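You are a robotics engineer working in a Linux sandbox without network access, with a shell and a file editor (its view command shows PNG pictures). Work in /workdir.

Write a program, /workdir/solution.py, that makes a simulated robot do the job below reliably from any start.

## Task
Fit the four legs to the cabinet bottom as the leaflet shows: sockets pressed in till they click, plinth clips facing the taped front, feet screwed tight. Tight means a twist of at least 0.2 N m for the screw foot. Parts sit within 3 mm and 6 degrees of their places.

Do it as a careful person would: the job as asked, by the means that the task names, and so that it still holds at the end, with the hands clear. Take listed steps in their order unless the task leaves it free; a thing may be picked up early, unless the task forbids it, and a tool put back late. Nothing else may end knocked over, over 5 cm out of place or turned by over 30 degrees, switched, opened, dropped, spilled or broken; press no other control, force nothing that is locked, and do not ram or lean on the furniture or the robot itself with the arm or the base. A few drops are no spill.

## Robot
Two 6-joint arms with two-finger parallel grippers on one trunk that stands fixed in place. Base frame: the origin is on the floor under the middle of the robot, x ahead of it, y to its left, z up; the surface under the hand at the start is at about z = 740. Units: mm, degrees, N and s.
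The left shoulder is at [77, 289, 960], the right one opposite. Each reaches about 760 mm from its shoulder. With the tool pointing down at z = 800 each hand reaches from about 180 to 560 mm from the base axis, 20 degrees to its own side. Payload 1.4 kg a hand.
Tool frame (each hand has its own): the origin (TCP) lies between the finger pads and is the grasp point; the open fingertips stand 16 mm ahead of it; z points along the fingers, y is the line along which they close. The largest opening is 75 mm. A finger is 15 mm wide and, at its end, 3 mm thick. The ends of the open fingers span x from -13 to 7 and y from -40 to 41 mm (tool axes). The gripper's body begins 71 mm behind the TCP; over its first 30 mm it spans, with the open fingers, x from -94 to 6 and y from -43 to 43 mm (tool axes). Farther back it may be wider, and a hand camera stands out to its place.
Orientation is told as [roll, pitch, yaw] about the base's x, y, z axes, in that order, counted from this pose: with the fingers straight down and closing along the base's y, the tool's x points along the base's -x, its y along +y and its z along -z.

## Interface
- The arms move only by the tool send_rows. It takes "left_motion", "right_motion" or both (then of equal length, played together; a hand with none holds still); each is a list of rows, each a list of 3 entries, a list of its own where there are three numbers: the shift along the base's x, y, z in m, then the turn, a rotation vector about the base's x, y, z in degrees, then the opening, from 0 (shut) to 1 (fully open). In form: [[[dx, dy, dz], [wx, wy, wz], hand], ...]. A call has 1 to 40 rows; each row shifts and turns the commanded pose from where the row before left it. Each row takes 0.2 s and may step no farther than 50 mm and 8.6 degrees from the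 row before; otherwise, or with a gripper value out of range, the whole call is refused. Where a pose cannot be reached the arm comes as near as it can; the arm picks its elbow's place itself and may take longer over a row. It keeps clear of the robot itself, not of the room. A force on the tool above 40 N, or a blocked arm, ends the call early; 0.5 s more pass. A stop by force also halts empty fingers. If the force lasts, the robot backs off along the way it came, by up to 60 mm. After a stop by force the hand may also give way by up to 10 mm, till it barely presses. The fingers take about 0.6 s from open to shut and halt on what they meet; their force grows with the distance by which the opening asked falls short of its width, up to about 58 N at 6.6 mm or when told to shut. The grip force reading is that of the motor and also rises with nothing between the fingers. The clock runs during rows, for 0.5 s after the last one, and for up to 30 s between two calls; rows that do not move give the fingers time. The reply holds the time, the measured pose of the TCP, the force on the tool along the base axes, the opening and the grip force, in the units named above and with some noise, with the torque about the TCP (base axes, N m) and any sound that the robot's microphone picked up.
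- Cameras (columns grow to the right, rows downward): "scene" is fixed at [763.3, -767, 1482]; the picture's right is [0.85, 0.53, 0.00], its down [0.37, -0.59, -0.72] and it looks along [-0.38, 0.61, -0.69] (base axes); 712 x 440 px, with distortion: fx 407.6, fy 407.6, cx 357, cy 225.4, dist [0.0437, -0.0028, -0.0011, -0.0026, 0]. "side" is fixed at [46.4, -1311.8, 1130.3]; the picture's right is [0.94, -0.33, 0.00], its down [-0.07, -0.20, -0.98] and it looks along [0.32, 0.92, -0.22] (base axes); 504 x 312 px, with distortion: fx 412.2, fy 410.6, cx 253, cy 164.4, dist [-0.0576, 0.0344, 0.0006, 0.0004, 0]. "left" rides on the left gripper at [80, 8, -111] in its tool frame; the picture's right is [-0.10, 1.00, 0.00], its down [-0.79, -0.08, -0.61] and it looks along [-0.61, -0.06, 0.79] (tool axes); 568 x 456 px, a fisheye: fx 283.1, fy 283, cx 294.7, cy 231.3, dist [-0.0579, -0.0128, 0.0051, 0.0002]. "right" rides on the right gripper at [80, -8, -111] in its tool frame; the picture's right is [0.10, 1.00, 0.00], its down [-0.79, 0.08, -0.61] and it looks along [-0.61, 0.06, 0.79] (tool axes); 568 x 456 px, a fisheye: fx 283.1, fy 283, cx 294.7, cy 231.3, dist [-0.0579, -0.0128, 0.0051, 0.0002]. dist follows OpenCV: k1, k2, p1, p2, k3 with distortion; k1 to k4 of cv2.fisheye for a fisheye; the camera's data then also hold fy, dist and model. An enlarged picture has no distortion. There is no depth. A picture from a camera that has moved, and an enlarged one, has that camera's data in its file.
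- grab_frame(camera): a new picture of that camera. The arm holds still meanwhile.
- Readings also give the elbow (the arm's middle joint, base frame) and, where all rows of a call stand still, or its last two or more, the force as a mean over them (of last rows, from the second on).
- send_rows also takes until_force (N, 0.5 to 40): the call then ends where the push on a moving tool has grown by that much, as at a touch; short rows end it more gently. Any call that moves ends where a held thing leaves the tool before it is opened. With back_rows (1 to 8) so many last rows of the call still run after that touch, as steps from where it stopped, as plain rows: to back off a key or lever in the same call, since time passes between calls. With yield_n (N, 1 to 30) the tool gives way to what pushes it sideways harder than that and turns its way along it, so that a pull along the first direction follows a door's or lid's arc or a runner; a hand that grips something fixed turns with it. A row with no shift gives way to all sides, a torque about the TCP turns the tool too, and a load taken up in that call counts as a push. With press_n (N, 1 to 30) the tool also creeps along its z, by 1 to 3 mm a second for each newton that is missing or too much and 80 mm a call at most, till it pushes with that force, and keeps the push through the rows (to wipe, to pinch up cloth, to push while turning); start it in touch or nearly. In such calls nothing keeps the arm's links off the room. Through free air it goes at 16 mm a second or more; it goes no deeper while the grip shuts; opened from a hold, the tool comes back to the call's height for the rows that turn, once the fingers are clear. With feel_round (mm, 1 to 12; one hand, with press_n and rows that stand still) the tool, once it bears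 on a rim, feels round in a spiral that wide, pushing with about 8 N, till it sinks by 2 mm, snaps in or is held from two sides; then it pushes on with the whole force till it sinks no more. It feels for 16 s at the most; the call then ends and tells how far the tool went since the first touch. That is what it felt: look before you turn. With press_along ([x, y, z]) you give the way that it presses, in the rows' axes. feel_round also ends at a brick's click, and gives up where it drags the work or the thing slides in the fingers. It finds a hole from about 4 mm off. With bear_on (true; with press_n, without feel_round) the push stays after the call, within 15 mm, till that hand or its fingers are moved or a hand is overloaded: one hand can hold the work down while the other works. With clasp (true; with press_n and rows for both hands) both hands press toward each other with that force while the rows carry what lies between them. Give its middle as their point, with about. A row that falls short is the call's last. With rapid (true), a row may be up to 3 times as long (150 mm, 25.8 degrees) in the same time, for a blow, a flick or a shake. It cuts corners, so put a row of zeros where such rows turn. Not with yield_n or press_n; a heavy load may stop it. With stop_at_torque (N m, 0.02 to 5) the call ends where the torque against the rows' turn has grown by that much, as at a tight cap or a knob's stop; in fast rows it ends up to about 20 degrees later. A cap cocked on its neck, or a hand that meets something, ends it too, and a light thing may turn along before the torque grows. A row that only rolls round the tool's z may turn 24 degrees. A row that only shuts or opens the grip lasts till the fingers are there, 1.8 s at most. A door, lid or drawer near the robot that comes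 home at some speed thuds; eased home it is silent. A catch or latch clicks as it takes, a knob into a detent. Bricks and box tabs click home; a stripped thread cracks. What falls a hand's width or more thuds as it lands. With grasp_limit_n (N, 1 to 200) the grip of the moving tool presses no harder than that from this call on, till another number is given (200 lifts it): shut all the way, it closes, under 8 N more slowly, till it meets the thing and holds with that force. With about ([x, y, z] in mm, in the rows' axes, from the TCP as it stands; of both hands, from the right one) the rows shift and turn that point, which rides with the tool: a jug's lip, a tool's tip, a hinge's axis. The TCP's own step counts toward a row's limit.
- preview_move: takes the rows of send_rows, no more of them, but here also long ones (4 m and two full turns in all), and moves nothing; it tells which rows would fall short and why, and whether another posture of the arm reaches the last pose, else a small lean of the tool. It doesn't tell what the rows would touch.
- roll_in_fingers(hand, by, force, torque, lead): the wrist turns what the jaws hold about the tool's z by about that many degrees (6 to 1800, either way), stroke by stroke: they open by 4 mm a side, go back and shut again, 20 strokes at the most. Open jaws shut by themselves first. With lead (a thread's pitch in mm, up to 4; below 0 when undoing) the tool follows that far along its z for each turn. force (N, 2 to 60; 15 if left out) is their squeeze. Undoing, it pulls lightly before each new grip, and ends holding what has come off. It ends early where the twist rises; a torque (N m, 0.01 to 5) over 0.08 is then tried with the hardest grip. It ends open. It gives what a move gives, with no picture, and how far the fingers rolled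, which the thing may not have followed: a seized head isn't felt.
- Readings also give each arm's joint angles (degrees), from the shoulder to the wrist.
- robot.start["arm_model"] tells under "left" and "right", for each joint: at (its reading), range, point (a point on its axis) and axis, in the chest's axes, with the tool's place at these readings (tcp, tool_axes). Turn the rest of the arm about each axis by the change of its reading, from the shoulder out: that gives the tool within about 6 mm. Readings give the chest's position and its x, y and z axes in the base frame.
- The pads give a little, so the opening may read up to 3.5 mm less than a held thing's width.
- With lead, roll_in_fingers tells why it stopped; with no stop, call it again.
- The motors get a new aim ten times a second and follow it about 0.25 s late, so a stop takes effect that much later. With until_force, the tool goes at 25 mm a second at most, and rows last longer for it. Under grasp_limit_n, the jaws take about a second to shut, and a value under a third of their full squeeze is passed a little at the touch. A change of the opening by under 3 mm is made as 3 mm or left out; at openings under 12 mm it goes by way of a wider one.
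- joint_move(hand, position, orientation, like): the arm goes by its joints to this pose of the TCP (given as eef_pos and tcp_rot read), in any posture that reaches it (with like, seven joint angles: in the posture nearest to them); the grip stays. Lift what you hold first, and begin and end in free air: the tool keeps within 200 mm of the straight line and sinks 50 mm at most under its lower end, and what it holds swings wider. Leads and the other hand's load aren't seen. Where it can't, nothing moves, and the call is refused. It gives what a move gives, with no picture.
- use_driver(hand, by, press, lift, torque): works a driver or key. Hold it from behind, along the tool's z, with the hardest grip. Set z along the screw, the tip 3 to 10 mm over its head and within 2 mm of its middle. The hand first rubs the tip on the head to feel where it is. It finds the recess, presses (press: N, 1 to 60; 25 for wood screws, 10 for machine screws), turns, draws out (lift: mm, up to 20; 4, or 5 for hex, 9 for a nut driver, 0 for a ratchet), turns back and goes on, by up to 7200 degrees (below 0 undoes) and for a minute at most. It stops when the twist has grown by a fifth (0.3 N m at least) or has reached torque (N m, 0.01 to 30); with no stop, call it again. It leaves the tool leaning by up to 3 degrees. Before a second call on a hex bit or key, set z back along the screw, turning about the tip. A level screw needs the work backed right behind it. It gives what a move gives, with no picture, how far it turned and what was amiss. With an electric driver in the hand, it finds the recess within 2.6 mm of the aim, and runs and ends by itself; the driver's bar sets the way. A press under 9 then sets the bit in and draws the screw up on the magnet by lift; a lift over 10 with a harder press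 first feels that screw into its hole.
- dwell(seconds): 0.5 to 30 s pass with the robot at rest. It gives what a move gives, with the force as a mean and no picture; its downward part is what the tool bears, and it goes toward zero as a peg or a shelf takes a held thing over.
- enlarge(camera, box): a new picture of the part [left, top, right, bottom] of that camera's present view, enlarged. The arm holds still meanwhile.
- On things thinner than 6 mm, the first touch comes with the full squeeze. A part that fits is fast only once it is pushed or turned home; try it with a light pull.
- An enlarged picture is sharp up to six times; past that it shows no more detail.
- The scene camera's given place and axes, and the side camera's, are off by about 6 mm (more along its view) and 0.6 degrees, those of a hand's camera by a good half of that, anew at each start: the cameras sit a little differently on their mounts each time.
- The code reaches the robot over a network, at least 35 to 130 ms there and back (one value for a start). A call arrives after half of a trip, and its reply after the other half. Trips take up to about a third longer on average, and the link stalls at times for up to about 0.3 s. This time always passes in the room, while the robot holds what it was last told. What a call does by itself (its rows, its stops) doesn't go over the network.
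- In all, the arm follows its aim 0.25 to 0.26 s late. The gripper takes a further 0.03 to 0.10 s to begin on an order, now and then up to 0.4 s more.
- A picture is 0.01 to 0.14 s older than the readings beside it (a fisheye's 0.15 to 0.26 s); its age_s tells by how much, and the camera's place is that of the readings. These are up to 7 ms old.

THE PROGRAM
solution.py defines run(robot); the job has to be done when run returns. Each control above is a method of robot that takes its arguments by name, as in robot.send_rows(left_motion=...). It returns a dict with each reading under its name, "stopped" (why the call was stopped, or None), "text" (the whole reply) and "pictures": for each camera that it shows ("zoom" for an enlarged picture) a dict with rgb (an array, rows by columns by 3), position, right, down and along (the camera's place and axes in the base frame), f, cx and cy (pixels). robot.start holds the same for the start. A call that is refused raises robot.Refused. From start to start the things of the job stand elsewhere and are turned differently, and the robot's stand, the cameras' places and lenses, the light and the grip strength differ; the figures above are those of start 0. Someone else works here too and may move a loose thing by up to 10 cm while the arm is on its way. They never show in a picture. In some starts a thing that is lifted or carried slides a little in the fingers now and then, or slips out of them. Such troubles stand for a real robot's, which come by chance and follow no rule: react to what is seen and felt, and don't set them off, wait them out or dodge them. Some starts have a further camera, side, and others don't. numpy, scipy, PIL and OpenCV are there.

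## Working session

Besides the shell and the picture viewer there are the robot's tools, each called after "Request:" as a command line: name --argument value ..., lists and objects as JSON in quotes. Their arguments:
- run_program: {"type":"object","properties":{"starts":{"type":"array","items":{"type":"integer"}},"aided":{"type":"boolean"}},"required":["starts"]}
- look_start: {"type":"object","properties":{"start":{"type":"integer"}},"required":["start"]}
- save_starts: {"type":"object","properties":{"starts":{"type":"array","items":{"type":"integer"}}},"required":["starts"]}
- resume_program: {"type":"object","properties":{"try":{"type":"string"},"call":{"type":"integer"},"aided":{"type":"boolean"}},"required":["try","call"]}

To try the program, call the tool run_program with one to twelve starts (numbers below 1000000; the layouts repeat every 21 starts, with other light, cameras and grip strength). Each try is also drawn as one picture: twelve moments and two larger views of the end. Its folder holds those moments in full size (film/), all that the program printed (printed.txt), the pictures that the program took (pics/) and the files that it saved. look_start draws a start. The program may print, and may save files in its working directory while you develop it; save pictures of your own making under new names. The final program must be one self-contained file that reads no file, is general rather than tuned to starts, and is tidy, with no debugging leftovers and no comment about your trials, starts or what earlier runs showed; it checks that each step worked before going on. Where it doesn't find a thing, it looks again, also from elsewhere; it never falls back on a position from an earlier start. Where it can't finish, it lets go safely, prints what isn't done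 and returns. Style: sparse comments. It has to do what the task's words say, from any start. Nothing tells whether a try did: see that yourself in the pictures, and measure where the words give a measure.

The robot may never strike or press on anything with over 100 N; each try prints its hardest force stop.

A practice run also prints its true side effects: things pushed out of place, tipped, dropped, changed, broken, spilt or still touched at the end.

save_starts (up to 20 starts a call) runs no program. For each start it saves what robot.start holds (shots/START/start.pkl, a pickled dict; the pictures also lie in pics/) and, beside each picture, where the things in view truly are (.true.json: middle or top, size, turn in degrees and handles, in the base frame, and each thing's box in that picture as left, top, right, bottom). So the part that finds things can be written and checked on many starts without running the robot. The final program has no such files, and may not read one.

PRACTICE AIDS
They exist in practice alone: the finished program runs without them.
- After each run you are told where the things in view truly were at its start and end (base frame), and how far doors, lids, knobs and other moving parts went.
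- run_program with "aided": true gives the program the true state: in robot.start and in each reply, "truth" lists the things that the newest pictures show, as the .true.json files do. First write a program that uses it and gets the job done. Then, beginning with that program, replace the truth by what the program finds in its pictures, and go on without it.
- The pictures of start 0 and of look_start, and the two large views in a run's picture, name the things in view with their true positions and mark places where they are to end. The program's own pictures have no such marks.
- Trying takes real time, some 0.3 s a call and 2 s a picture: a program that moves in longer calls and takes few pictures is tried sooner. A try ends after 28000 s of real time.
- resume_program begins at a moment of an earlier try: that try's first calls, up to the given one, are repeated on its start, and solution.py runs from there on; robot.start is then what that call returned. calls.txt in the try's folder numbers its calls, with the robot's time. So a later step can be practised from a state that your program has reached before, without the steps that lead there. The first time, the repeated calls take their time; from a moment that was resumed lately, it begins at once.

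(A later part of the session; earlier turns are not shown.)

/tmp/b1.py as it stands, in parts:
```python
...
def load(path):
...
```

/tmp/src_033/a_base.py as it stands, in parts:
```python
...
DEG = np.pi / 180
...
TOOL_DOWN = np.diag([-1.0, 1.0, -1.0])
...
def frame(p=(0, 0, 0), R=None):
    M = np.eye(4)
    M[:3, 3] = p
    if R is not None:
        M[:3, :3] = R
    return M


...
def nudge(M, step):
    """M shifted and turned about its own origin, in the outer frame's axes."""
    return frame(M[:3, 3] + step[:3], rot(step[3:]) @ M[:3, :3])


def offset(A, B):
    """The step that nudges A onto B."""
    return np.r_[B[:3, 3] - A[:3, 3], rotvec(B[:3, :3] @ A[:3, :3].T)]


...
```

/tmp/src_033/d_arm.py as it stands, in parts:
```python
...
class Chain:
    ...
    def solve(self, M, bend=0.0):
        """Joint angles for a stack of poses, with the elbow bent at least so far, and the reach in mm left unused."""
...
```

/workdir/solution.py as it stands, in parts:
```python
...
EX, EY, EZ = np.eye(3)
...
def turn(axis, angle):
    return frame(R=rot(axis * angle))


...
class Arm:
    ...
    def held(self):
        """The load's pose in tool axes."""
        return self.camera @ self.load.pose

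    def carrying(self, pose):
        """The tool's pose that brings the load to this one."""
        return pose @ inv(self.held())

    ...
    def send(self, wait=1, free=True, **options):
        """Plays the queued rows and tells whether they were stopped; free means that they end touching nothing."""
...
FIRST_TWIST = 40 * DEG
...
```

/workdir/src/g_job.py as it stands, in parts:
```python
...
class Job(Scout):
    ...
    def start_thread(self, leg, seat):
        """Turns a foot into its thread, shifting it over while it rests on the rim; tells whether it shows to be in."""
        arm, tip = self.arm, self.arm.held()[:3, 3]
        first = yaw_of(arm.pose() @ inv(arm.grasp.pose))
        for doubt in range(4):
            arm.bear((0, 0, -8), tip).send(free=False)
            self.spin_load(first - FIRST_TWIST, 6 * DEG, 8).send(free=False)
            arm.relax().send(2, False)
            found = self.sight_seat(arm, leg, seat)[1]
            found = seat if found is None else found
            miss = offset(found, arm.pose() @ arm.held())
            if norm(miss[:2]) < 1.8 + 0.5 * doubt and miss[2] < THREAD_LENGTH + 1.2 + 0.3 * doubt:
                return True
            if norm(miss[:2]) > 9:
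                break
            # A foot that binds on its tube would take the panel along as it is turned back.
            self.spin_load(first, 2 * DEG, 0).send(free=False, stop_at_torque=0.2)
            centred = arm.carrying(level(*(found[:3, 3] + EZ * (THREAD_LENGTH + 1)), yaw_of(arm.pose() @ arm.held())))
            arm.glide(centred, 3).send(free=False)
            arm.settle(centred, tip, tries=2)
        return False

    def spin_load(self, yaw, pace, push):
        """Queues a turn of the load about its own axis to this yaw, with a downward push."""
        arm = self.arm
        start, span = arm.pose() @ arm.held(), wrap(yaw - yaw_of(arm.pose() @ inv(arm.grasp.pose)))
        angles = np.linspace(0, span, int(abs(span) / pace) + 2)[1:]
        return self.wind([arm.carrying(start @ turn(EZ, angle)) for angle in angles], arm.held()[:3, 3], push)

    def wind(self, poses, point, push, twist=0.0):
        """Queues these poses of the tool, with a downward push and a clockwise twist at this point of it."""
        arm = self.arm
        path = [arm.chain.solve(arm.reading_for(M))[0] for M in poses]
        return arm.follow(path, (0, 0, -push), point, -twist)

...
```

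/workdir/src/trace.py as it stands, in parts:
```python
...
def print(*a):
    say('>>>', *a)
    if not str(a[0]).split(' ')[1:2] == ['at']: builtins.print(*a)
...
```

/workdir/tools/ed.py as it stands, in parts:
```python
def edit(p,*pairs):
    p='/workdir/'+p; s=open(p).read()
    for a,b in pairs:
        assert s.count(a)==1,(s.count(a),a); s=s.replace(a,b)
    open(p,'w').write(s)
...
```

```bash
cd /workdir; grep -v "choose\|loose\|reach\|squeeze\| dest\| load " runs/035_start122/dev.txt | cut -c1-250
```

```text
 281    0 CASE {'off': (-3.5, 3.5), 'probe': 1}
 281    0 == foot (-92, 104) real 1014
 294  626  release (-1.0 -105.0 0.6 y150.2 l0.5) F[1.7 0.5 3.9] T-0.02 w55.6
 304  648  seat [-1.7  0.4  1.   0.   0.   0. ] 0.89 [-1.3  0.6  1.   0.1 -0.2  0.2]
 304  648   TRUTH [('panel', [535.0, 11.0, 749.0], -93.0, 0), (' tube', [644.0, 97.0, 810.0], 26.0, 0), ('ocket', [644.0, 97.0, 767.0], -93.0, 0), (' foot', [642.0, 97.0, 899.0], -164.0, 0)]
 309  655  sink True [ 0.2 -0.1 19.5 -0.   0.1 -0. ] -> [ 3.1 -1.4 15.5 -0.2 -0.3 -0.1] calls 1 F[0.2 0.7 1.3] T-0.02 w55.6
 310  656    move 3 [-1.4  0.1 -2.6  0.1  0.3 -0.4] F[ 0.8 -0.2  8.3] T0.03 w55.6 [-0.02, 0.01, 0.03]
 311  658    move 7 [  1.4   2.4  -0.3  -0.4   0.1 -39.4] F[-1.8 -0.3  8.2] T0.09 w55.6 [-0.05, -0.11, 0.09]
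 312  660    move 3 [ 1.8 -0.7  6.3 -0.2 -0.2 -0.1] F[-5.3  0.6 -0.2] T0.04 w55.6 [0.03, -0.02, 0.04]
 313  660  seat [0.  1.5 3.5 0.  0.  0. ] 0.87 [-0.5  1.1  3.5 -0.2  0.3 -0.1]
 313  660  JOINT False [ -0.2   0.1  15.2   0.3   1.8 -42.3] F[-5.3  0.6 -0.2] T0.04 w55.6
 313  660   TRUTH [('panel', [535.0, 11.0, 749.0], -93.0, 0), (' tube', [644.0, 98.0, 814.0], 24.0, 1), ('ocket', [644.0, 97.0, 767.0], -93.0, 0), (' foot', [644.0, 98.0, 881.0], 157.0, 1)]
 313  660  thread True
 313  660 PROBE
 314  672    move 33 [ 0.4 -3.7  0.6  1.9 -1.2 64.6] F[-5.6  3.8 -1.6] T-0.05 w55.6 [-0.03, 0.01, -0.05]
 315  672  seat [-1.7  0.3  0.4  0.   0.   0. ] 0.86 [-1.6  0.7  0.4  0.2 -0.1 -0.7]
 315  672  JOINT False [ 2.7  3.2 18.9  1.5  1.3 23. ] F[-5.6  3.8 -1.6] T-0.05 w55.6
 315  672   TRUTH [('panel', [535.0, 11.0, 749.0], -93.0, 0), (' tube', [644.0, 97.0, 810.0], 28.0, 0), ('ocket', [644.0, 97.0, 767.0], -93.0, 0), (' foot', [646.0, 99.0, 882.0], -139.0, 2)]
 317  676    move 3 [-4.5  0.5 -6.4 -0.1  1.8 -0.6] F[0.1 0.  4.5] T0.02 w55.6 [-0.06, -0.16, 0.02]
 318  678    move 7 [  6.6   5.2  -0.9  -2.3   0.4 -39. ] F[-2.3 -0.2  4.9] T0.07 w55.6 [-0.15, -0.14, 0.07]
 319  679    move 3 [ 5.3  0.7 13.6 -0.5 -1.4 -0.3] F[ 5.3 -1.4  0.7] T0.00 w55.6 [-0.02, -0.03, 0.0]
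 320  679  seat [-0.9  1.5  0.9  0.   0.   0. ] 0.88 [-0.3  1.5  0.9  0.  -0.3  0.6]
 320  679  JOINT False [ 10.9   5.9  27.3  -0.    1.6 -42.8] F[ 5.3 -1.4  0.7] T0.00 w55.6
 320  679   TRUTH [('panel', [535.0, 11.0, 749.0], -93.0, 0), (' tube', [644.0, 97.0, 810.0], 27.0, 0), ('ocket', [644.0, 97.0, 767.0], -93.0, 0), (' foot', [654.0, 104.0, 891.0], 156.0, 1)]
 320  679  thread False
 321  683 >>> foot at (-92, 104): it does not go in.
 323  684  seat [-1.5  1.   0.9  0.   0.   0. ] 0.90 [-1.   1.2  0.9  0.1 -0.3  0.2]
 323  684   TRUTH [('panel', [535.0, 11.0, 749.0], -93.0, 0), (' tube', [644.0, 97.0, 810.0], 27.0, 0), ('ocket', [644.0, 97.0, 767.0], -93.0, 0), (' foot', [643.0, 96.0, 897.0], -161.0, 2)]
 329  692  sink True [ 1.3 -0.4 25.7 -0.1 -0.6 -0.1] -> [-0.6  0.2 13.8 -0.   0.2  0.2] calls 1 F[-7.3  4.1  1.9] T-0.08 w55.6
 330  694    move 3 [-1.  -0.4 -2.   0.2  0.5  0. ] F[ 1.4 -0.7  8.1] T-0.07 w55.6 [0.05, 0.09, -0.07]
 331  696    move 7 [  2.2   5.   -0.6  -0.3   0.2 -39.3] F[-1.1  1.   7. ] T0.08 w55.6 [0.04, -0.08, 0.08]
 332  697    move 3 [ 1.9  0.4  3.6 -0.2 -0.3  0.1] F[-3.2  0.2 -0.5] T0.01 w55.6 [-0.03, -0.09, 0.01]
 333  697  seat [-1.8  3.2  1.   0.   0.   0. ] 0.85 [-0.6  1.6  1.  -1.  -0.7  0.2]
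 333  697  JOINT False [  0.4  -0.1  15.   -0.    0.5 -39.7] F[-3.2  0.2 -0.5] T0.01 w55.6
 333  697   TRUTH [('panel', [535.0, 11.0, 749.0], -93.0, 0), (' tube', [643.0, 98.0, 810.0], 25.0, 2), ('ocket', [644.0, 97.0, 767.0], -93.0, 0), (' foot', [643.0, 100.0, 878.0], 159.0, 1)]
 333  697  thread True
 333  697  release (-95.1 102.5 98.0 y125.3 l0.5) F[-3.2  0.2 -0.5] T0.01 w55.6
 335  701  fitted True [-1.4  1.6 17.   0.1  0.1  1.6] 0.87 TRUE d[-2.3 -8.  -1. ] y161.0 t0
 335  701   AFTER [([535.0, 11.0, 749.0], -93.0)]
 335  701 CASE {'off': (4, 1)}
 335  701 == foot (92, 104) real 1240
 344  720  seat [-2.   0.9 -0.   0.   0.   0. ] 0.87 [-2.1  0.5 -0.  -0.3  0.1 -0.3]
 344  720   TRUTH [('panel', [535.0, 11.0, 749.0], -93.0, 0), (' tube', [634.0, -86.0, 810.0], -93.0, 0), ('ocket', [634.0, -87.0, 767.0], -93.0, 0), (' foot', [634.0, -90.0, 896.0], 86.0, 1)]
 351  729  sink True [-0.5  0.2 23.5 -0.   0.   0. ] -> [ 4.   1.5 18.2  0.3 -1.   0. ] calls 1 F[ 0.7 -0.1  1.3] T0.00 w54.9
 352  730    move 3 [-2.3 -1.4 -3.5 -0.3  0.9 -0.1] F[1.3 0.2 8.6] T-0.05 w54.9 [-0.09, 0.12, -0.05]
 353  732    move 7 [ -1.9  -0.2  -0.4  -0.9   0.2 -40.1] F[-1.2 -2.3  8. ] T0.06 w54.9 [0.1, 0.04, 0.06]
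 354  734    move 3 [ 1.2  0.5  3.8 -0.1 -0.1 -0.2] F[-2.8 -1.9 -0.5] T-0.05 w54.9 [-0.05, -0.06, -0.05]
 355  734  seat [-1.9  1.4 -0.3  0.   0.   0. ] 0.82 [-2.   1.2 -0.3 -0.1  0.1  0.4]
 355  734  JOINT False [  5.5  -2.   17.8  -1.4   0.7 -40.3] F[-2.8 -1.9 -0.5] T-0.05 w54.9
 355  734   TRUTH [('panel', [535.0, 11.0, 749.0], -93.0, 0), (' tube', [634.0, -87.0, 810.0], -96.0, 0), ('ocket', [634.0, -87.0, 767.0], -93.0, 0), (' foot', [639.0, -88.0, 880.0], 47.0, 1)]
 356  741    move 21 [ 2.8 -1.2 -0.1  0.7  0.6 40.1] F[-3.4 -0.4 -0.5] T-0.02 w54.9 [-0.01, -0.05, -0.02]
 357  743    move 3 [-6.5  0.7  0.7  1.2 -1.  -0.1] F[ 6.   1.5 -0.2] T-0.04 w54.9 [-0.02, 0.06, -0.04]
 358  744    move 1 [-0.1 -0.2 -0.2 -0.   0.1  0. ] F[ 1.2  0.3 -1.2] T-0.04 w54.9 [-0.01, -0.01, -0.04]
 359  745    move 1 [-0.8 -1.1 -1.7 -0.2  0.2 -0.3] F[ 1.   0.3 -1.2] T0.03 w54.9 [-0.01, -0.03, 0.03]
 360  746    move 3 [-1.5 -1.1 -3.7 -0.3  0.5 -0.1] F[0.3 1.5 5.4] T0.00 w54.9 [-0.01, -0.1, 0.0]
 361  749    move 7 [ -0.9   4.8  -1.   -0.7  -0.2 -39. ] F[-3.5 -2.5  7.7] T0.08 w54.9 [0.07, -0.1, 0.08]
 362  750    move 3 [ 1.7  0.3  3.5 -0.1 -0.4 -0.2] F[-1.5 -1.7  0. ] T0.01 w54.9 [0.02, 0.04, 0.01]
 363  750  seat [-1.7  2.  -0.2  0.   0.   0. ] 0.80 [-1.8  1.2 -0.2 -0.5  0.   0.6]
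 363  750  JOINT False [  0.1  -0.1  15.5  -0.7   0.2 -41.6] F[-1.5 -1.7  0. ] T0.01 w54.9
 363  750   TRUTH [('panel', [535.0, 11.0, 749.0], -93.0, 0), (' tube', [634.0, -86.0, 810.0], -97.0, 0), ('ocket', [634.0, -86.0, 767.0], -93.0, 0), (' foot', [634.0, -86.0, 878.0], 47.0, 0)]
 363  750  thread True
 363  750  release (90.1 102.3 97.3 y123.4 l0.7) F[-1.5 -1.7  0. ] T0.01 w54.9
 365  754  fitted True [-2.4  0.5 16.3  0.   0.1  0.3] 0.91 TRUE d[-5.2 -6.  -0.3] y48.0 t0
 365  754   AFTER [([535.0, 11.0, 749.0], -93.0)]
 365  754 CASE {'doubt': (2.2, 2), 'probe': 1}
 365  754 == foot (-92, -104) real 1388
 376  772  seat [-1.   0.2  0.2  0.   0.   0. ] 0.89 [-2.1  0.2  0.2  0.   0.6 -0.2]
 376  772   TRUTH [('panel', [535.0, 11.0, 749.0], -93.0, 0), (' tube', [437.0, 109.0, 810.0], -151.0, 1), (' clip', [431.0, 109.0, 796.0], -94.0, 1), ('ocket', [437.0, 109.0, 767.0], -93.0, 1), (' foot', [439.0, 106.0, 898.0], 66.0, 1)]
 381  779  sink True [-0.7 -0.  22.1 -0.2  0.1 -0.6] -> [-0.3  0.1 15.8  0.5 -0.   0.5] calls 1 F[1.  1.4 4.1] T-0.04 w56.3
 382  780    move 3 [-0.6 -1.5 -2.4 -0.2  0.3  0.4] F[-5.8 -4.4  7.8] T-0.08 w56.3 [0.02, -0.07, -0.08]
 383  783    move 7 [ -1.8   0.4  -0.   -0.1  -0.1 -39.8] F[-0.9 -0.9  7.2] T0.04 w56.3 [0.05, -0.06, 0.04]
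 384  784    move 3 [ 0.7  0.4  2.7  0.3 -0.8  0.1] F[-0.6 -1.3  0.4] T-0.02 w56.3 [0.0, 0.05, -0.02]
 385  784  seat [-1.3 -0.   0.1  0.   0.   0. ] 0.84 [-1.5  0.5  0.1  0.3  0.1 -0.2]
 385  784  JOINT False [ -0.8  -0.6  16.1   0.3  -0.1 -39.1] F[-0.6 -1.3  0.4] T-0.02 w56.3
 385  784   TRUTH [('panel', [535.0, 11.0, 749.0], -93.0, 0), (' tube', [436.0, 108.0, 810.0], -156.0, 0), (' clip', [431.0, 109.0, 796.0], -93.0, 0), ('ocket', [436.0, 109.0, 767.0], -93.0, 0), (' foot', [436.0, 108.0, 878.0], 27.0, 1)]
 386  791    move 20 [-0.1 -0.7  0.3  0.1 -0.5 39.2] F[-1.5 -0.6 -0.3] T-0.06 w56.3 [-0.03, 0.0, -0.06]
 387  792    move 2 [ 1.4  1.7 -0.2 -0.6  0.6  0.2] F[-1.9 -2.2 -0.8] T-0.07 w56.3 [0.01, 0.0, -0.07]
 388  794    move 1 [ 0.6 -0.3  0.1 -0.1  0.  -0.1] F[-1.8 -1.5 -0.7] T-0.09 w56.3 [0.01, 0.03, -0.09]
 389  795    move 1 [ 0.8  0.4 -0.   0.1  0.3  0.1] F[-2.6 -2.2 -0.1] T-0.02 w56.3 [-0.05, 0.02, -0.02]
 390  796    move 3 [ 0.2 -0.8 -2.5 -0.7  0.3 -0.1] F[-1.5  0.8  7.1] T-0.10 w56.3 [-0.01, 0.0, -0.1]
 391  798    move 7 [ -2.5   2.9  -0.4  -1.1  -1.1 -39.2] F[-1.  -0.9  8.7] T0.07 w56.3 [0.04, 0.11, 0.07]
 392  800    move 2 [-0.8  2.   2.6 -0.3 -0.8  0.2] F[-2.4 -4.1 -0.7] T0.02 w56.3 [0.08, 0.03, 0.02]
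 393  800  seat [-2.   3.5  0.3  0.   0.   0. ] 0.83 [-1.9  1.   0.3 -1.5 -0.1 -0.1]
 393  800  JOINT False [ -0.5  -0.4  15.9  -1.7  -0.7 -38.7] F[-2.4 -4.1 -0.7] T0.02 w56.3
 393  800   TRUTH [('panel', [535.0, 11.0, 749.0], -93.0, 0), (' tube', [436.0, 110.0, 811.0], -155.0, 2), (' clip', [431.0, 109.0, 796.0], -93.0, 0), ('ocket', [436.0, 109.0, 767.0], -93.0, 0), (' foot', [436.0, 112.0, 878.0], 27.0, 2)]
 393  800  thread True
 393  800 PROBE
 394  811    move 32 [ 2.1  1.9  1.2 -0.   1.4 63.9] F[-1.  -1.1  0.9] T-0.03 w56.3 [-0.03, -0.02, -0.03]
 395  811  seat [-1.3  5.   0.7  0.   0.   0. ] 0.88 [-2.1  0.6  0.9 -2.6  0.5  0.2]
 395  811  JOINT False [ 0.2 -0.  16.7 -1.7 -0.2 25.6] F[-1.  -1.1  0.9] T-0.03 w56.3
 395  811   TRUTH [('panel', [535.0, 11.0, 749.0], -93.0, 0), (' tube', [437.0, 111.0, 811.0], -153.0, 3), (' clip', [431.0, 110.0, 796.0], -92.0, 0), ('ocket', [436.0, 109.0, 767.0], -93.0, 0), (' foot', [437.0, 115.0, 879.0], 91.0, 2)]
 397  814    move 3 [-0.9 -1.6 -3.  -0.8 -0.1  0. ] F[-3.4 -3.5  4.2] T0.00 w56.3 [0.19, -0.07, 0.0]
 398  817    move 7 [ -1.9   2.9  -0.7  -0.3  -2.3 -39.5] F[ 0.  -2.4  6.8] T0.07 w56.3 [0.11, 0.07, 0.07]
 399  818    move 2 [ 0.8  1.2  2.4 -0.3 -0.5  0.2] F[-5.7 -9.3 -3.3] T0.03 w56.3 [0.13, -0.03, 0.03]
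 400  818  seat [-2.3  6.3  0.3  0.   0.   0. ] 0.83 [-0.7  0.9  0.5 -3.2 -1.  -0.3]
 400  818  JOINT False [ -0.6  -0.5  15.8  -3.5  -2.1 -38. ] F[-5.7 -9.3 -3.3] T0.03 w56.3
 400  818   TRUTH [('panel', [535.0, 11.0, 749.0], -93.0, 0), (' tube', [436.0, 111.0, 811.0], -154.0, 4), (' clip', [431.0, 111.0, 796.0], -91.0, 1), ('ocket', [436.0, 109.0, 767.0], -93.0, 1), (' foot', [435.0, 116.0, 878.0], 27.0, 4)]
 400  818  thread True
 400  818  release (-97.7 -107.1 98.2 y111.9 l4.0) F[-5.7 -9.3 -3.3] T0.03 w56.3
 402  821  fitted True [-1.   0.3 16.4 -0.9  0.3 -0.9] 0.88 TRUE d[-2.  -1.1 -0.4] y28.0 t1
 402  821   AFTER [([535.0, 11.0, 749.0], -93.0)]
 402  821 CASE {'off': (0, -4.5)}
 402  821 == foot (92, -104) real 1592
 412  841  seat [-2.2  1.2  0.6  0.   0.   0. ] 0.93 [-2.   1.7  0.6  0.3 -0.1  0.3]
 412  841   TRUTH [('panel', [535.0, 11.0, 749.0], -93.0, 0), (' tube', [426.0, -75.0, 810.0], 28.0, 0), (' clip', [420.0, -75.0, 796.0], -93.0, 0), ('ocket', [426.0, -75.0, 767.0], -93.0, 0), (' foot', [426.0, -78.0, 899.0], -5.0, 0)]
 418  850  sink True [-0.1 -0.3 22.1 -0.1  0.1 -0.2] -> [ 4.6  3.1 18.3  1.  -0.9  0.2] calls 1 F[-0.1 -0.2  3. ] T-0.02 w56.3
 419  851    move 3 [-4.  -0.3 -3.2  0.1  1.1  0.1] F[-3.1 -1.4  7.7] T-0.04 w56.3 [0.07, 0.07, -0.04]
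 420  853    move 7 [ -1.9   1.6  -1.   -0.6   0.6 -39.6] F[-0.9 -0.9  6. ] T0.06 w56.3 [-0.01, -0.06, 0.06]
 421  854    move 2 [ 1.2  0.3  1.7 -0.  -0.4  0.1] F[-0.1 -0.4 -0.4] T0.02 w56.3 [0.05, -0.02, 0.02]
 422  854  seat [-0.7  0.3  0.2  0.   0.   0. ] 0.90 [-0.6  0.9  0.2  0.4 -0.1  0.1]
 422  854  JOINT False [ -1.   -0.5  16.3   0.5   0.1 -39.2] F[-0.1 -0.4 -0.4] T0.02 w56.3
 422  854   TRUTH [('panel', [535.0, 11.0, 749.0], -93.0, 0), (' tube', [426.0, -75.0, 810.0], 24.0, 0), (' clip', [421.0, -74.0, 796.0], -92.0, 0), ('ocket', [427.0, -75.0, 767.0], -93.0, 0), (' foot', [426.0, -76.0, 878.0], -44.0, 0)]
 422  854  thread True
 422  854  release (92.2 -105.7 98.5 y125.8 l0.5) F[-0.1 -0.4 -0.4] T0.02 w56.3
 424  858  fitted True [-1.8  0.4 16.9 -0.3  0.5 -0.6] 0.84 TRUE d[-5.  -2.1 -0.9] y-44.0 t0
 424  858   AFTER [([535.0, 11.0, 749.0], -93.0)]
 426  860 panel [-0.3  0.6  0.   0.   0.  -0.1] 0.90
 427  864 >>> Not done: foot at (-92, -104), foot at (92, -104), foot at (-92, 104), foot at (92, 104)
 427  864 END real 1681
```

```bash
cd /workdir && cat > /tmp/c3.py <<'EOF'
__name__='x'; exec(open('/tmp/b1.py').read())
np.set_printoptions(precision=1,suppress=True,linewidth=200)
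L=pickle.load(open('runs/035_start122/log.pkl','rb'))
job=load('runs/034_start122/state0281.pkl'); ch=job.arms[0].chain
cmd=None
for n,name,k,r in L:
    if 305<=n<=333 and name=='send_rows' and 'left_motion' in k:
        R=Rotation.from_euler('xyz',r['left_tcp_rot'],degrees=True).as_matrix(); M=frame(r['left_eef_pos'],R@TOOL_DOWN)
        if cmd is None: cmd=M
        else:
            for s,w,_ in k['left_motion']: cmd=nudge(cmd,np.r_[np.multiply(s,1000),np.multiply(w,DEG)])
        d=offset(M,cmd); q,sp=ch.solve(cmd)
        print(n,len(k['left_motion']),'cmd-read',d[:3],d[3:]/DEG,'dq',(q-ch.solve(M)[0])/DEG,'q',q/DEG,'spare %.0f'%sp,r['left_ft_force'],{a:b for a,b in r.items() if not a.startswith(('left','right','chest','t')) and b})
print(ch.limits/DEG)
EOF
python3 /tmp/c3.py
```

```text
305 4 cmd-read [0. 0. 0.] [0. 0. 0.] dq [0. 0. 0. 0. 0. 0.] q [ 22.2  50.1  61.8  20.6 105.2  13. ] spare 45 [0.0, 0.4, 0.9] {}
306 3 cmd-read [ 1.  -0.5 11.8] [-0.3 -0.6 -0.1] dq [-0.  -0.7 -1.   1.1 -0.1 -0.1] q [ 22.4  48.9  62.1  20.7 105.2  13. ] spare 45 [10.8, -4.1, 0.3] {}
307 3 cmd-read [ 1.2  0.3 10.8] [-0.3 -0.6 -0.6] dq [-0.2 -0.9 -0.5  0.6 -0.6 -0.5] q [ 21.9  47.7  64.   20.1 104.   12.2] spare 49 [1.7, -1.3, -0.3] {}
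308 3 cmd-read [0.7 0.6 9.7] [-0.1 -0.1 -0.6] dq [-0.2 -0.6 -1.1  1.4 -0.6 -0.5] q [ 21.8  48.1  64.   20.1 104.   12.2] spare 49 [1.5, -1.9, -0.4] {}
309 5 cmd-read [-3.3  1.6 -2.3] [ 0.7  0.7 -0.3] dq [ 0.  -0.3  0.6  0.4  0.  -0.5] q [ 22.1  49.   65.8  18.  104.7  12.2] spare 52 [0.2, 0.7, 1.3] {}
310 4 cmd-read [-38.7  11.9 -58.5] [ 4.4 12.  -0.8] dq [ 0.2  3.3  1.1  8.3 -0.7 -0.3] q [ 22.2  52.5  66.8  25.7 103.5  12.2] spare 54 [0.8, -0.2, 8.3] {}
311 8 cmd-read [-37.7  13.9 -57.1] [ 4.4 11.5  0.1] dq [-0.   3.1  1.4  8.   1.1 -0.9] q [ 14.3  54.8  62.3  30.   69.7 -19.7] spare 46 [-1.8, -0.3, 8.2] {}
312 5 cmd-read [-1.5  0.7  2.7] [ 0.2  0.2 -0.3] dq [-0.  -0.3 -0.3  1.  -0.1 -0.3] q [ 14.3  51.6  59.1  24.   68.3 -19.1] spare 40 [-5.3, 0.6, -0.2] {}
314 34 cmd-read [-2.2 -2.1  3.8] [0.1 0.4 0. ] dq [ 0.3  0.4 -1.9  2.1  0.2  0.3] q [ 26.8  62.1  37.5  42.8 126.6  34.7] spare 11 [-5.6, 3.8, -1.6] {}
316 6 cmd-read [-1.1 -1.1 10.7] [-0.4 -0.3 -0.3] dq [ 0.  -1.1 -0.3  0.9 -0.3 -0. ] q [ 22.   48.8  62.5  20.2 104.9  11.5] spare 46 [11.5, -4.7, -0.3] {}
317 4 cmd-read [-32.4  11.5 -45.9] [ 3.7  9.8 -0.7] dq [-0.   2.   1.6  6.7 -0.6 -0.4] q [ 21.7  52.2  64.3  27.4 103.5  11.1] spare 49 [0.1, 0.0, 4.5] {}
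318 8 cmd-read [-40.7  12.4 -55.2] [ 4.3 11.9  0.1] dq [ 0.1  2.5  2.   8.3  1.3 -0.7] q [ 13.7  56.7  57.3  34.6  68.9 -20. ] spare 37 [-2.3, -0.2, 4.9] {}
319 5 cmd-read [-5.1 -0.6 -4.6] [ 0.5  1.3 -0.1] dq [ 0.2  0.1  0.1  1.3  0.3 -0.1] q [ 13.4  54.2  53.3  28.4  67.3 -19.5] spare 30 [5.3, -1.4, 0.7] {}
321 12 cmd-read [-2.8 -3.2  0.6] [0.4 0.6 0.1] dq [ 0.5  0.2 -1.   1.6  0.5  0.3] q [ 23.2  47.   63.3  20.9 107.6  14.6] spare 48 [0.1, 0.9, 0.0] {}
322 3 cmd-read [-1.5 -3.5  4.8] [-0.  -0.1 -0.1] dq [ 0.4 -0.2 -0.6  0.9  0.3  0.2] q [ 23.6  47.7  63.3  20.3 108.1  15. ] spare 47 [-3.4, 0.9, -0.9] {}
324 4 cmd-read [-0.7 -1.3 11.9] [-0.4 -0.4 -0.4] dq [ 0.1 -1.1 -0.5  1.  -0.3 -0.1] q [ 22.9  46.2  67.4  16.5 106.5  14. ] spare 56 [3.2, -1.9, 0.0] {}
325 3 cmd-read [-0.2 -0.9  4.7] [-0.1  0.1 -0.3] dq [ 0.  -0.2 -0.8  1.1 -0.3 -0.1] q [ 22.8  47.1  66.9  16.5 106.5  14. ] spare 55 [-1.1, 0.7, -1.0] {}
326 3 cmd-read [-1.6 -0.7  3.2] [ 0.   0.5 -0.3] dq [ 0.  -0.2 -0.6  1.2 -0.3 -0.1] q [ 22.7  47.4  67.3  16.5 106.5  14. ] spare 55 [-0.5, 0.2, 0.1] {}
327 3 cmd-read [-0.7 -1.9 15.5] [-0.5 -0.6 -0.4] dq [ 0.1 -1.4 -0.7  1.3 -0.3 -0. ] q [ 22.8  46.1  67.5  16.5 106.5  14. ] spare 56 [2.4, -1.2, -1.0] {}
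328 3 cmd-read [-0.4 -2.7 14.7] [-0.5 -0.6 -0.4] dq [ 0.2 -1.2 -0.9  1.3 -0.2  0. ] q [ 22.9  46.   66.9  16.5 106.5  14. ] spare 54 [-0.1, 2.1, -1.2] {}
329 7 cmd-read [-2.5 -1.7 -2.1] [ 0.   0.4 -0.1] dq [ 0.2 -0.1  0.3  0.1  0.   0.2] q [ 23.2  47.9  68.8  14.6 107.1  14.6] spare 58 [-7.3, 4.1, 1.9] {}
330 4 cmd-read [-42.1  11.7 -61.6] [ 4.1 12.2 -0.7] dq [ 0.2  2.8  2.6  7.6 -1.1  0.4] q [ 23.3  51.   70.8  22.7 105.9  14.9] spare 63 [1.4, -0.7, 8.1] {}
331 8 cmd-read [-41.8  12.4 -59.7] [ 4.  12.5 -0. ] dq [ 0.1  3.   1.9  8.4  0.6 -0.5] q [ 14.7  52.5  67.8  25.5  70.9 -16.7] spare 56 [-1.1, 1.0, 7.0] {}
332 5 cmd-read [-3.8 -1.1  4. ] [ 0.2  0.4 -0. ] dq [ 0.2 -0.8  0.2  1.   0.2  0.1] q [ 14.8  48.8  65.4  18.5  70.4 -16.1] spare 52 [-3.2, 0.2, -0.5] {}
[[-148.  173.]
 [ -88.  118.]
 [   2.  175.]
 [ -88.   88.]
 [   2.  178.]
 [-118.  118.]]
```

```bash
cd /workdir && cat > /tmp/e.py <<'EOF'
exec(open('/workdir/tools/ed.py').read())
edit('src/g_job.py',
("""            self.spin_load(first - FIRST_TWIST, 6 * DEG, 8).send(free=False)
""","""            self.spin_load(first - FIRST_TWIST, 8)
"""),
("""            # A foot that binds on its tube would take the panel along as it is turned back.
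            self.spin_load(first, 2 * DEG, 0).send(free=False, stop_at_torque=0.2)
""","""            self.spin_load(first, 0)
"""),
("""    def spin_load(self, yaw, pace, push):
        \"\"\"Queues a turn of the load about its own axis to this yaw, with a downward push.\"\"\"
""","""    def spin_load(self, yaw, push):
        \"\"\"Turns the load about its own axis to this yaw; it stops where it binds, so as not to drag the panel.\"\"\"
"""),
("""        angles = np.linspace(0, span, int(abs(span) / pace) + 2)[1:]
        return self.wind([arm.carrying(start @ turn(EZ, angle)) for angle in angles], arm.held()[:3, 3], push)
""","""        angles = np.linspace(0, span, int(abs(span) / (2.5 * DEG)) + 2)[1:]
        self.wind([arm.carrying(start @ turn(EZ, angle)) for angle in angles], arm.held()[:3, 3], push)
        arm.send(free=False, stop_at_torque=0.3)
"""))
EOF
python3 /tmp/e.py; ./mk.sh; awk 'length>120' solution.py; diff /tmp/solution_033.py solution.py; grep -c "trace\|pickle\|open(" solution.py; timeout 420 python3 tools/fake.py 9 2>&1 | tail -8 | cut -c1-160
```

```text
2227a2228
>         first = yaw_of(arm.pose() @ inv(arm.grasp.pose))
2230,2232c2231
<             start = arm.pose() @ arm.held()
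<             path = [arm.carrying(start @ turn(EZ, -FIRST_TWIST * i / 7)) for i in range(1, 8)]
<             self.wind(path, tip, 8).send(free=False)
---
>             self.spin_load(first - FIRST_TWIST, 8)
2241c2240,2241
<             centred = arm.carrying(frame(found[:3, 3] + EZ * (THREAD_LENGTH + 1), start[:3, :3]))
---
>             self.spin_load(first, 0)
>             centred = arm.carrying(level(*(found[:3, 3] + EZ * (THREAD_LENGTH + 1)), yaw_of(arm.pose() @ arm.held())))
2244a2245,2252
> 
>     def spin_load(self, yaw, push):
>         """Turns the load about its own axis to this yaw; it stops where it binds, so as not to drag the panel."""
>         arm = self.arm
>         start, span = arm.pose() @ arm.held(), wrap(yaw - yaw_of(arm.pose() @ inv(arm.grasp.pose)))
>         angles = np.linspace(0, span, int(abs(span) / (2.5 * DEG)) + 2)[1:]
>         self.wind([arm.carrying(start @ turn(EZ, angle)) for angle in angles], arm.held()[:3, 3], push)
>         arm.send(free=False, stop_at_torque=0.3)
0
Traceback (most recent call last):
  File "/workdir/tools/fake.py", line 158, in <module>
    R=FakeRobot(n,ev)
  File "/workdir/tools/fake.py", line 19, in __init__
    D,link,s.model=offline(f'runs/006_start{n}'); s.start=dict(D['start']); s.t=0; s.calls=0; s.pics=0; s.events=dict(events); s.lifts=0; s.warned={}
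                   ~~~~~~~^^^^^^^^^^^^^^^^^^^^^^
  File "<string>", line 29, in offline
FileNotFoundError: [Errno 2] No such file or directory: 'runs/006_start9/log.pkl'
```

```bash
cd /workdir && timeout 500 python3 tools/fake.py 17 2>&1 | tail -9 | cut -c1-160; md5sum solution.py
```

```text
  !! t1001 force [-12.6   4.6  -0.3  -1.3  -3.5   1. ]
  !! t1163 force [-14.5 -11.6  -1.6   3.2  -4.1   1.3]
  !! t1218 hand hits clip [ 403.5 -113.   803.4]
All four legs are fitted.
BAD foot (92, 104) [ 92. 104.  82.] 156.83300379289247 11.763291611069665
BAD foot (-92, -104) [ -92. -104.   82.] -142.2843512942573 1.0175253922571534
BAD foot (-92, 104) [-92. 104.  82.] -139.76098517188424 3.2050084425214354
BAD foot (92, -104) [  92. -104.   82.] -148.38299595180573 1.3191096105148863
END 17 sim 1237 calls 473 pics 108 cpu 142
06a2975e913c111eac302c7d80472a19  solution.py
```

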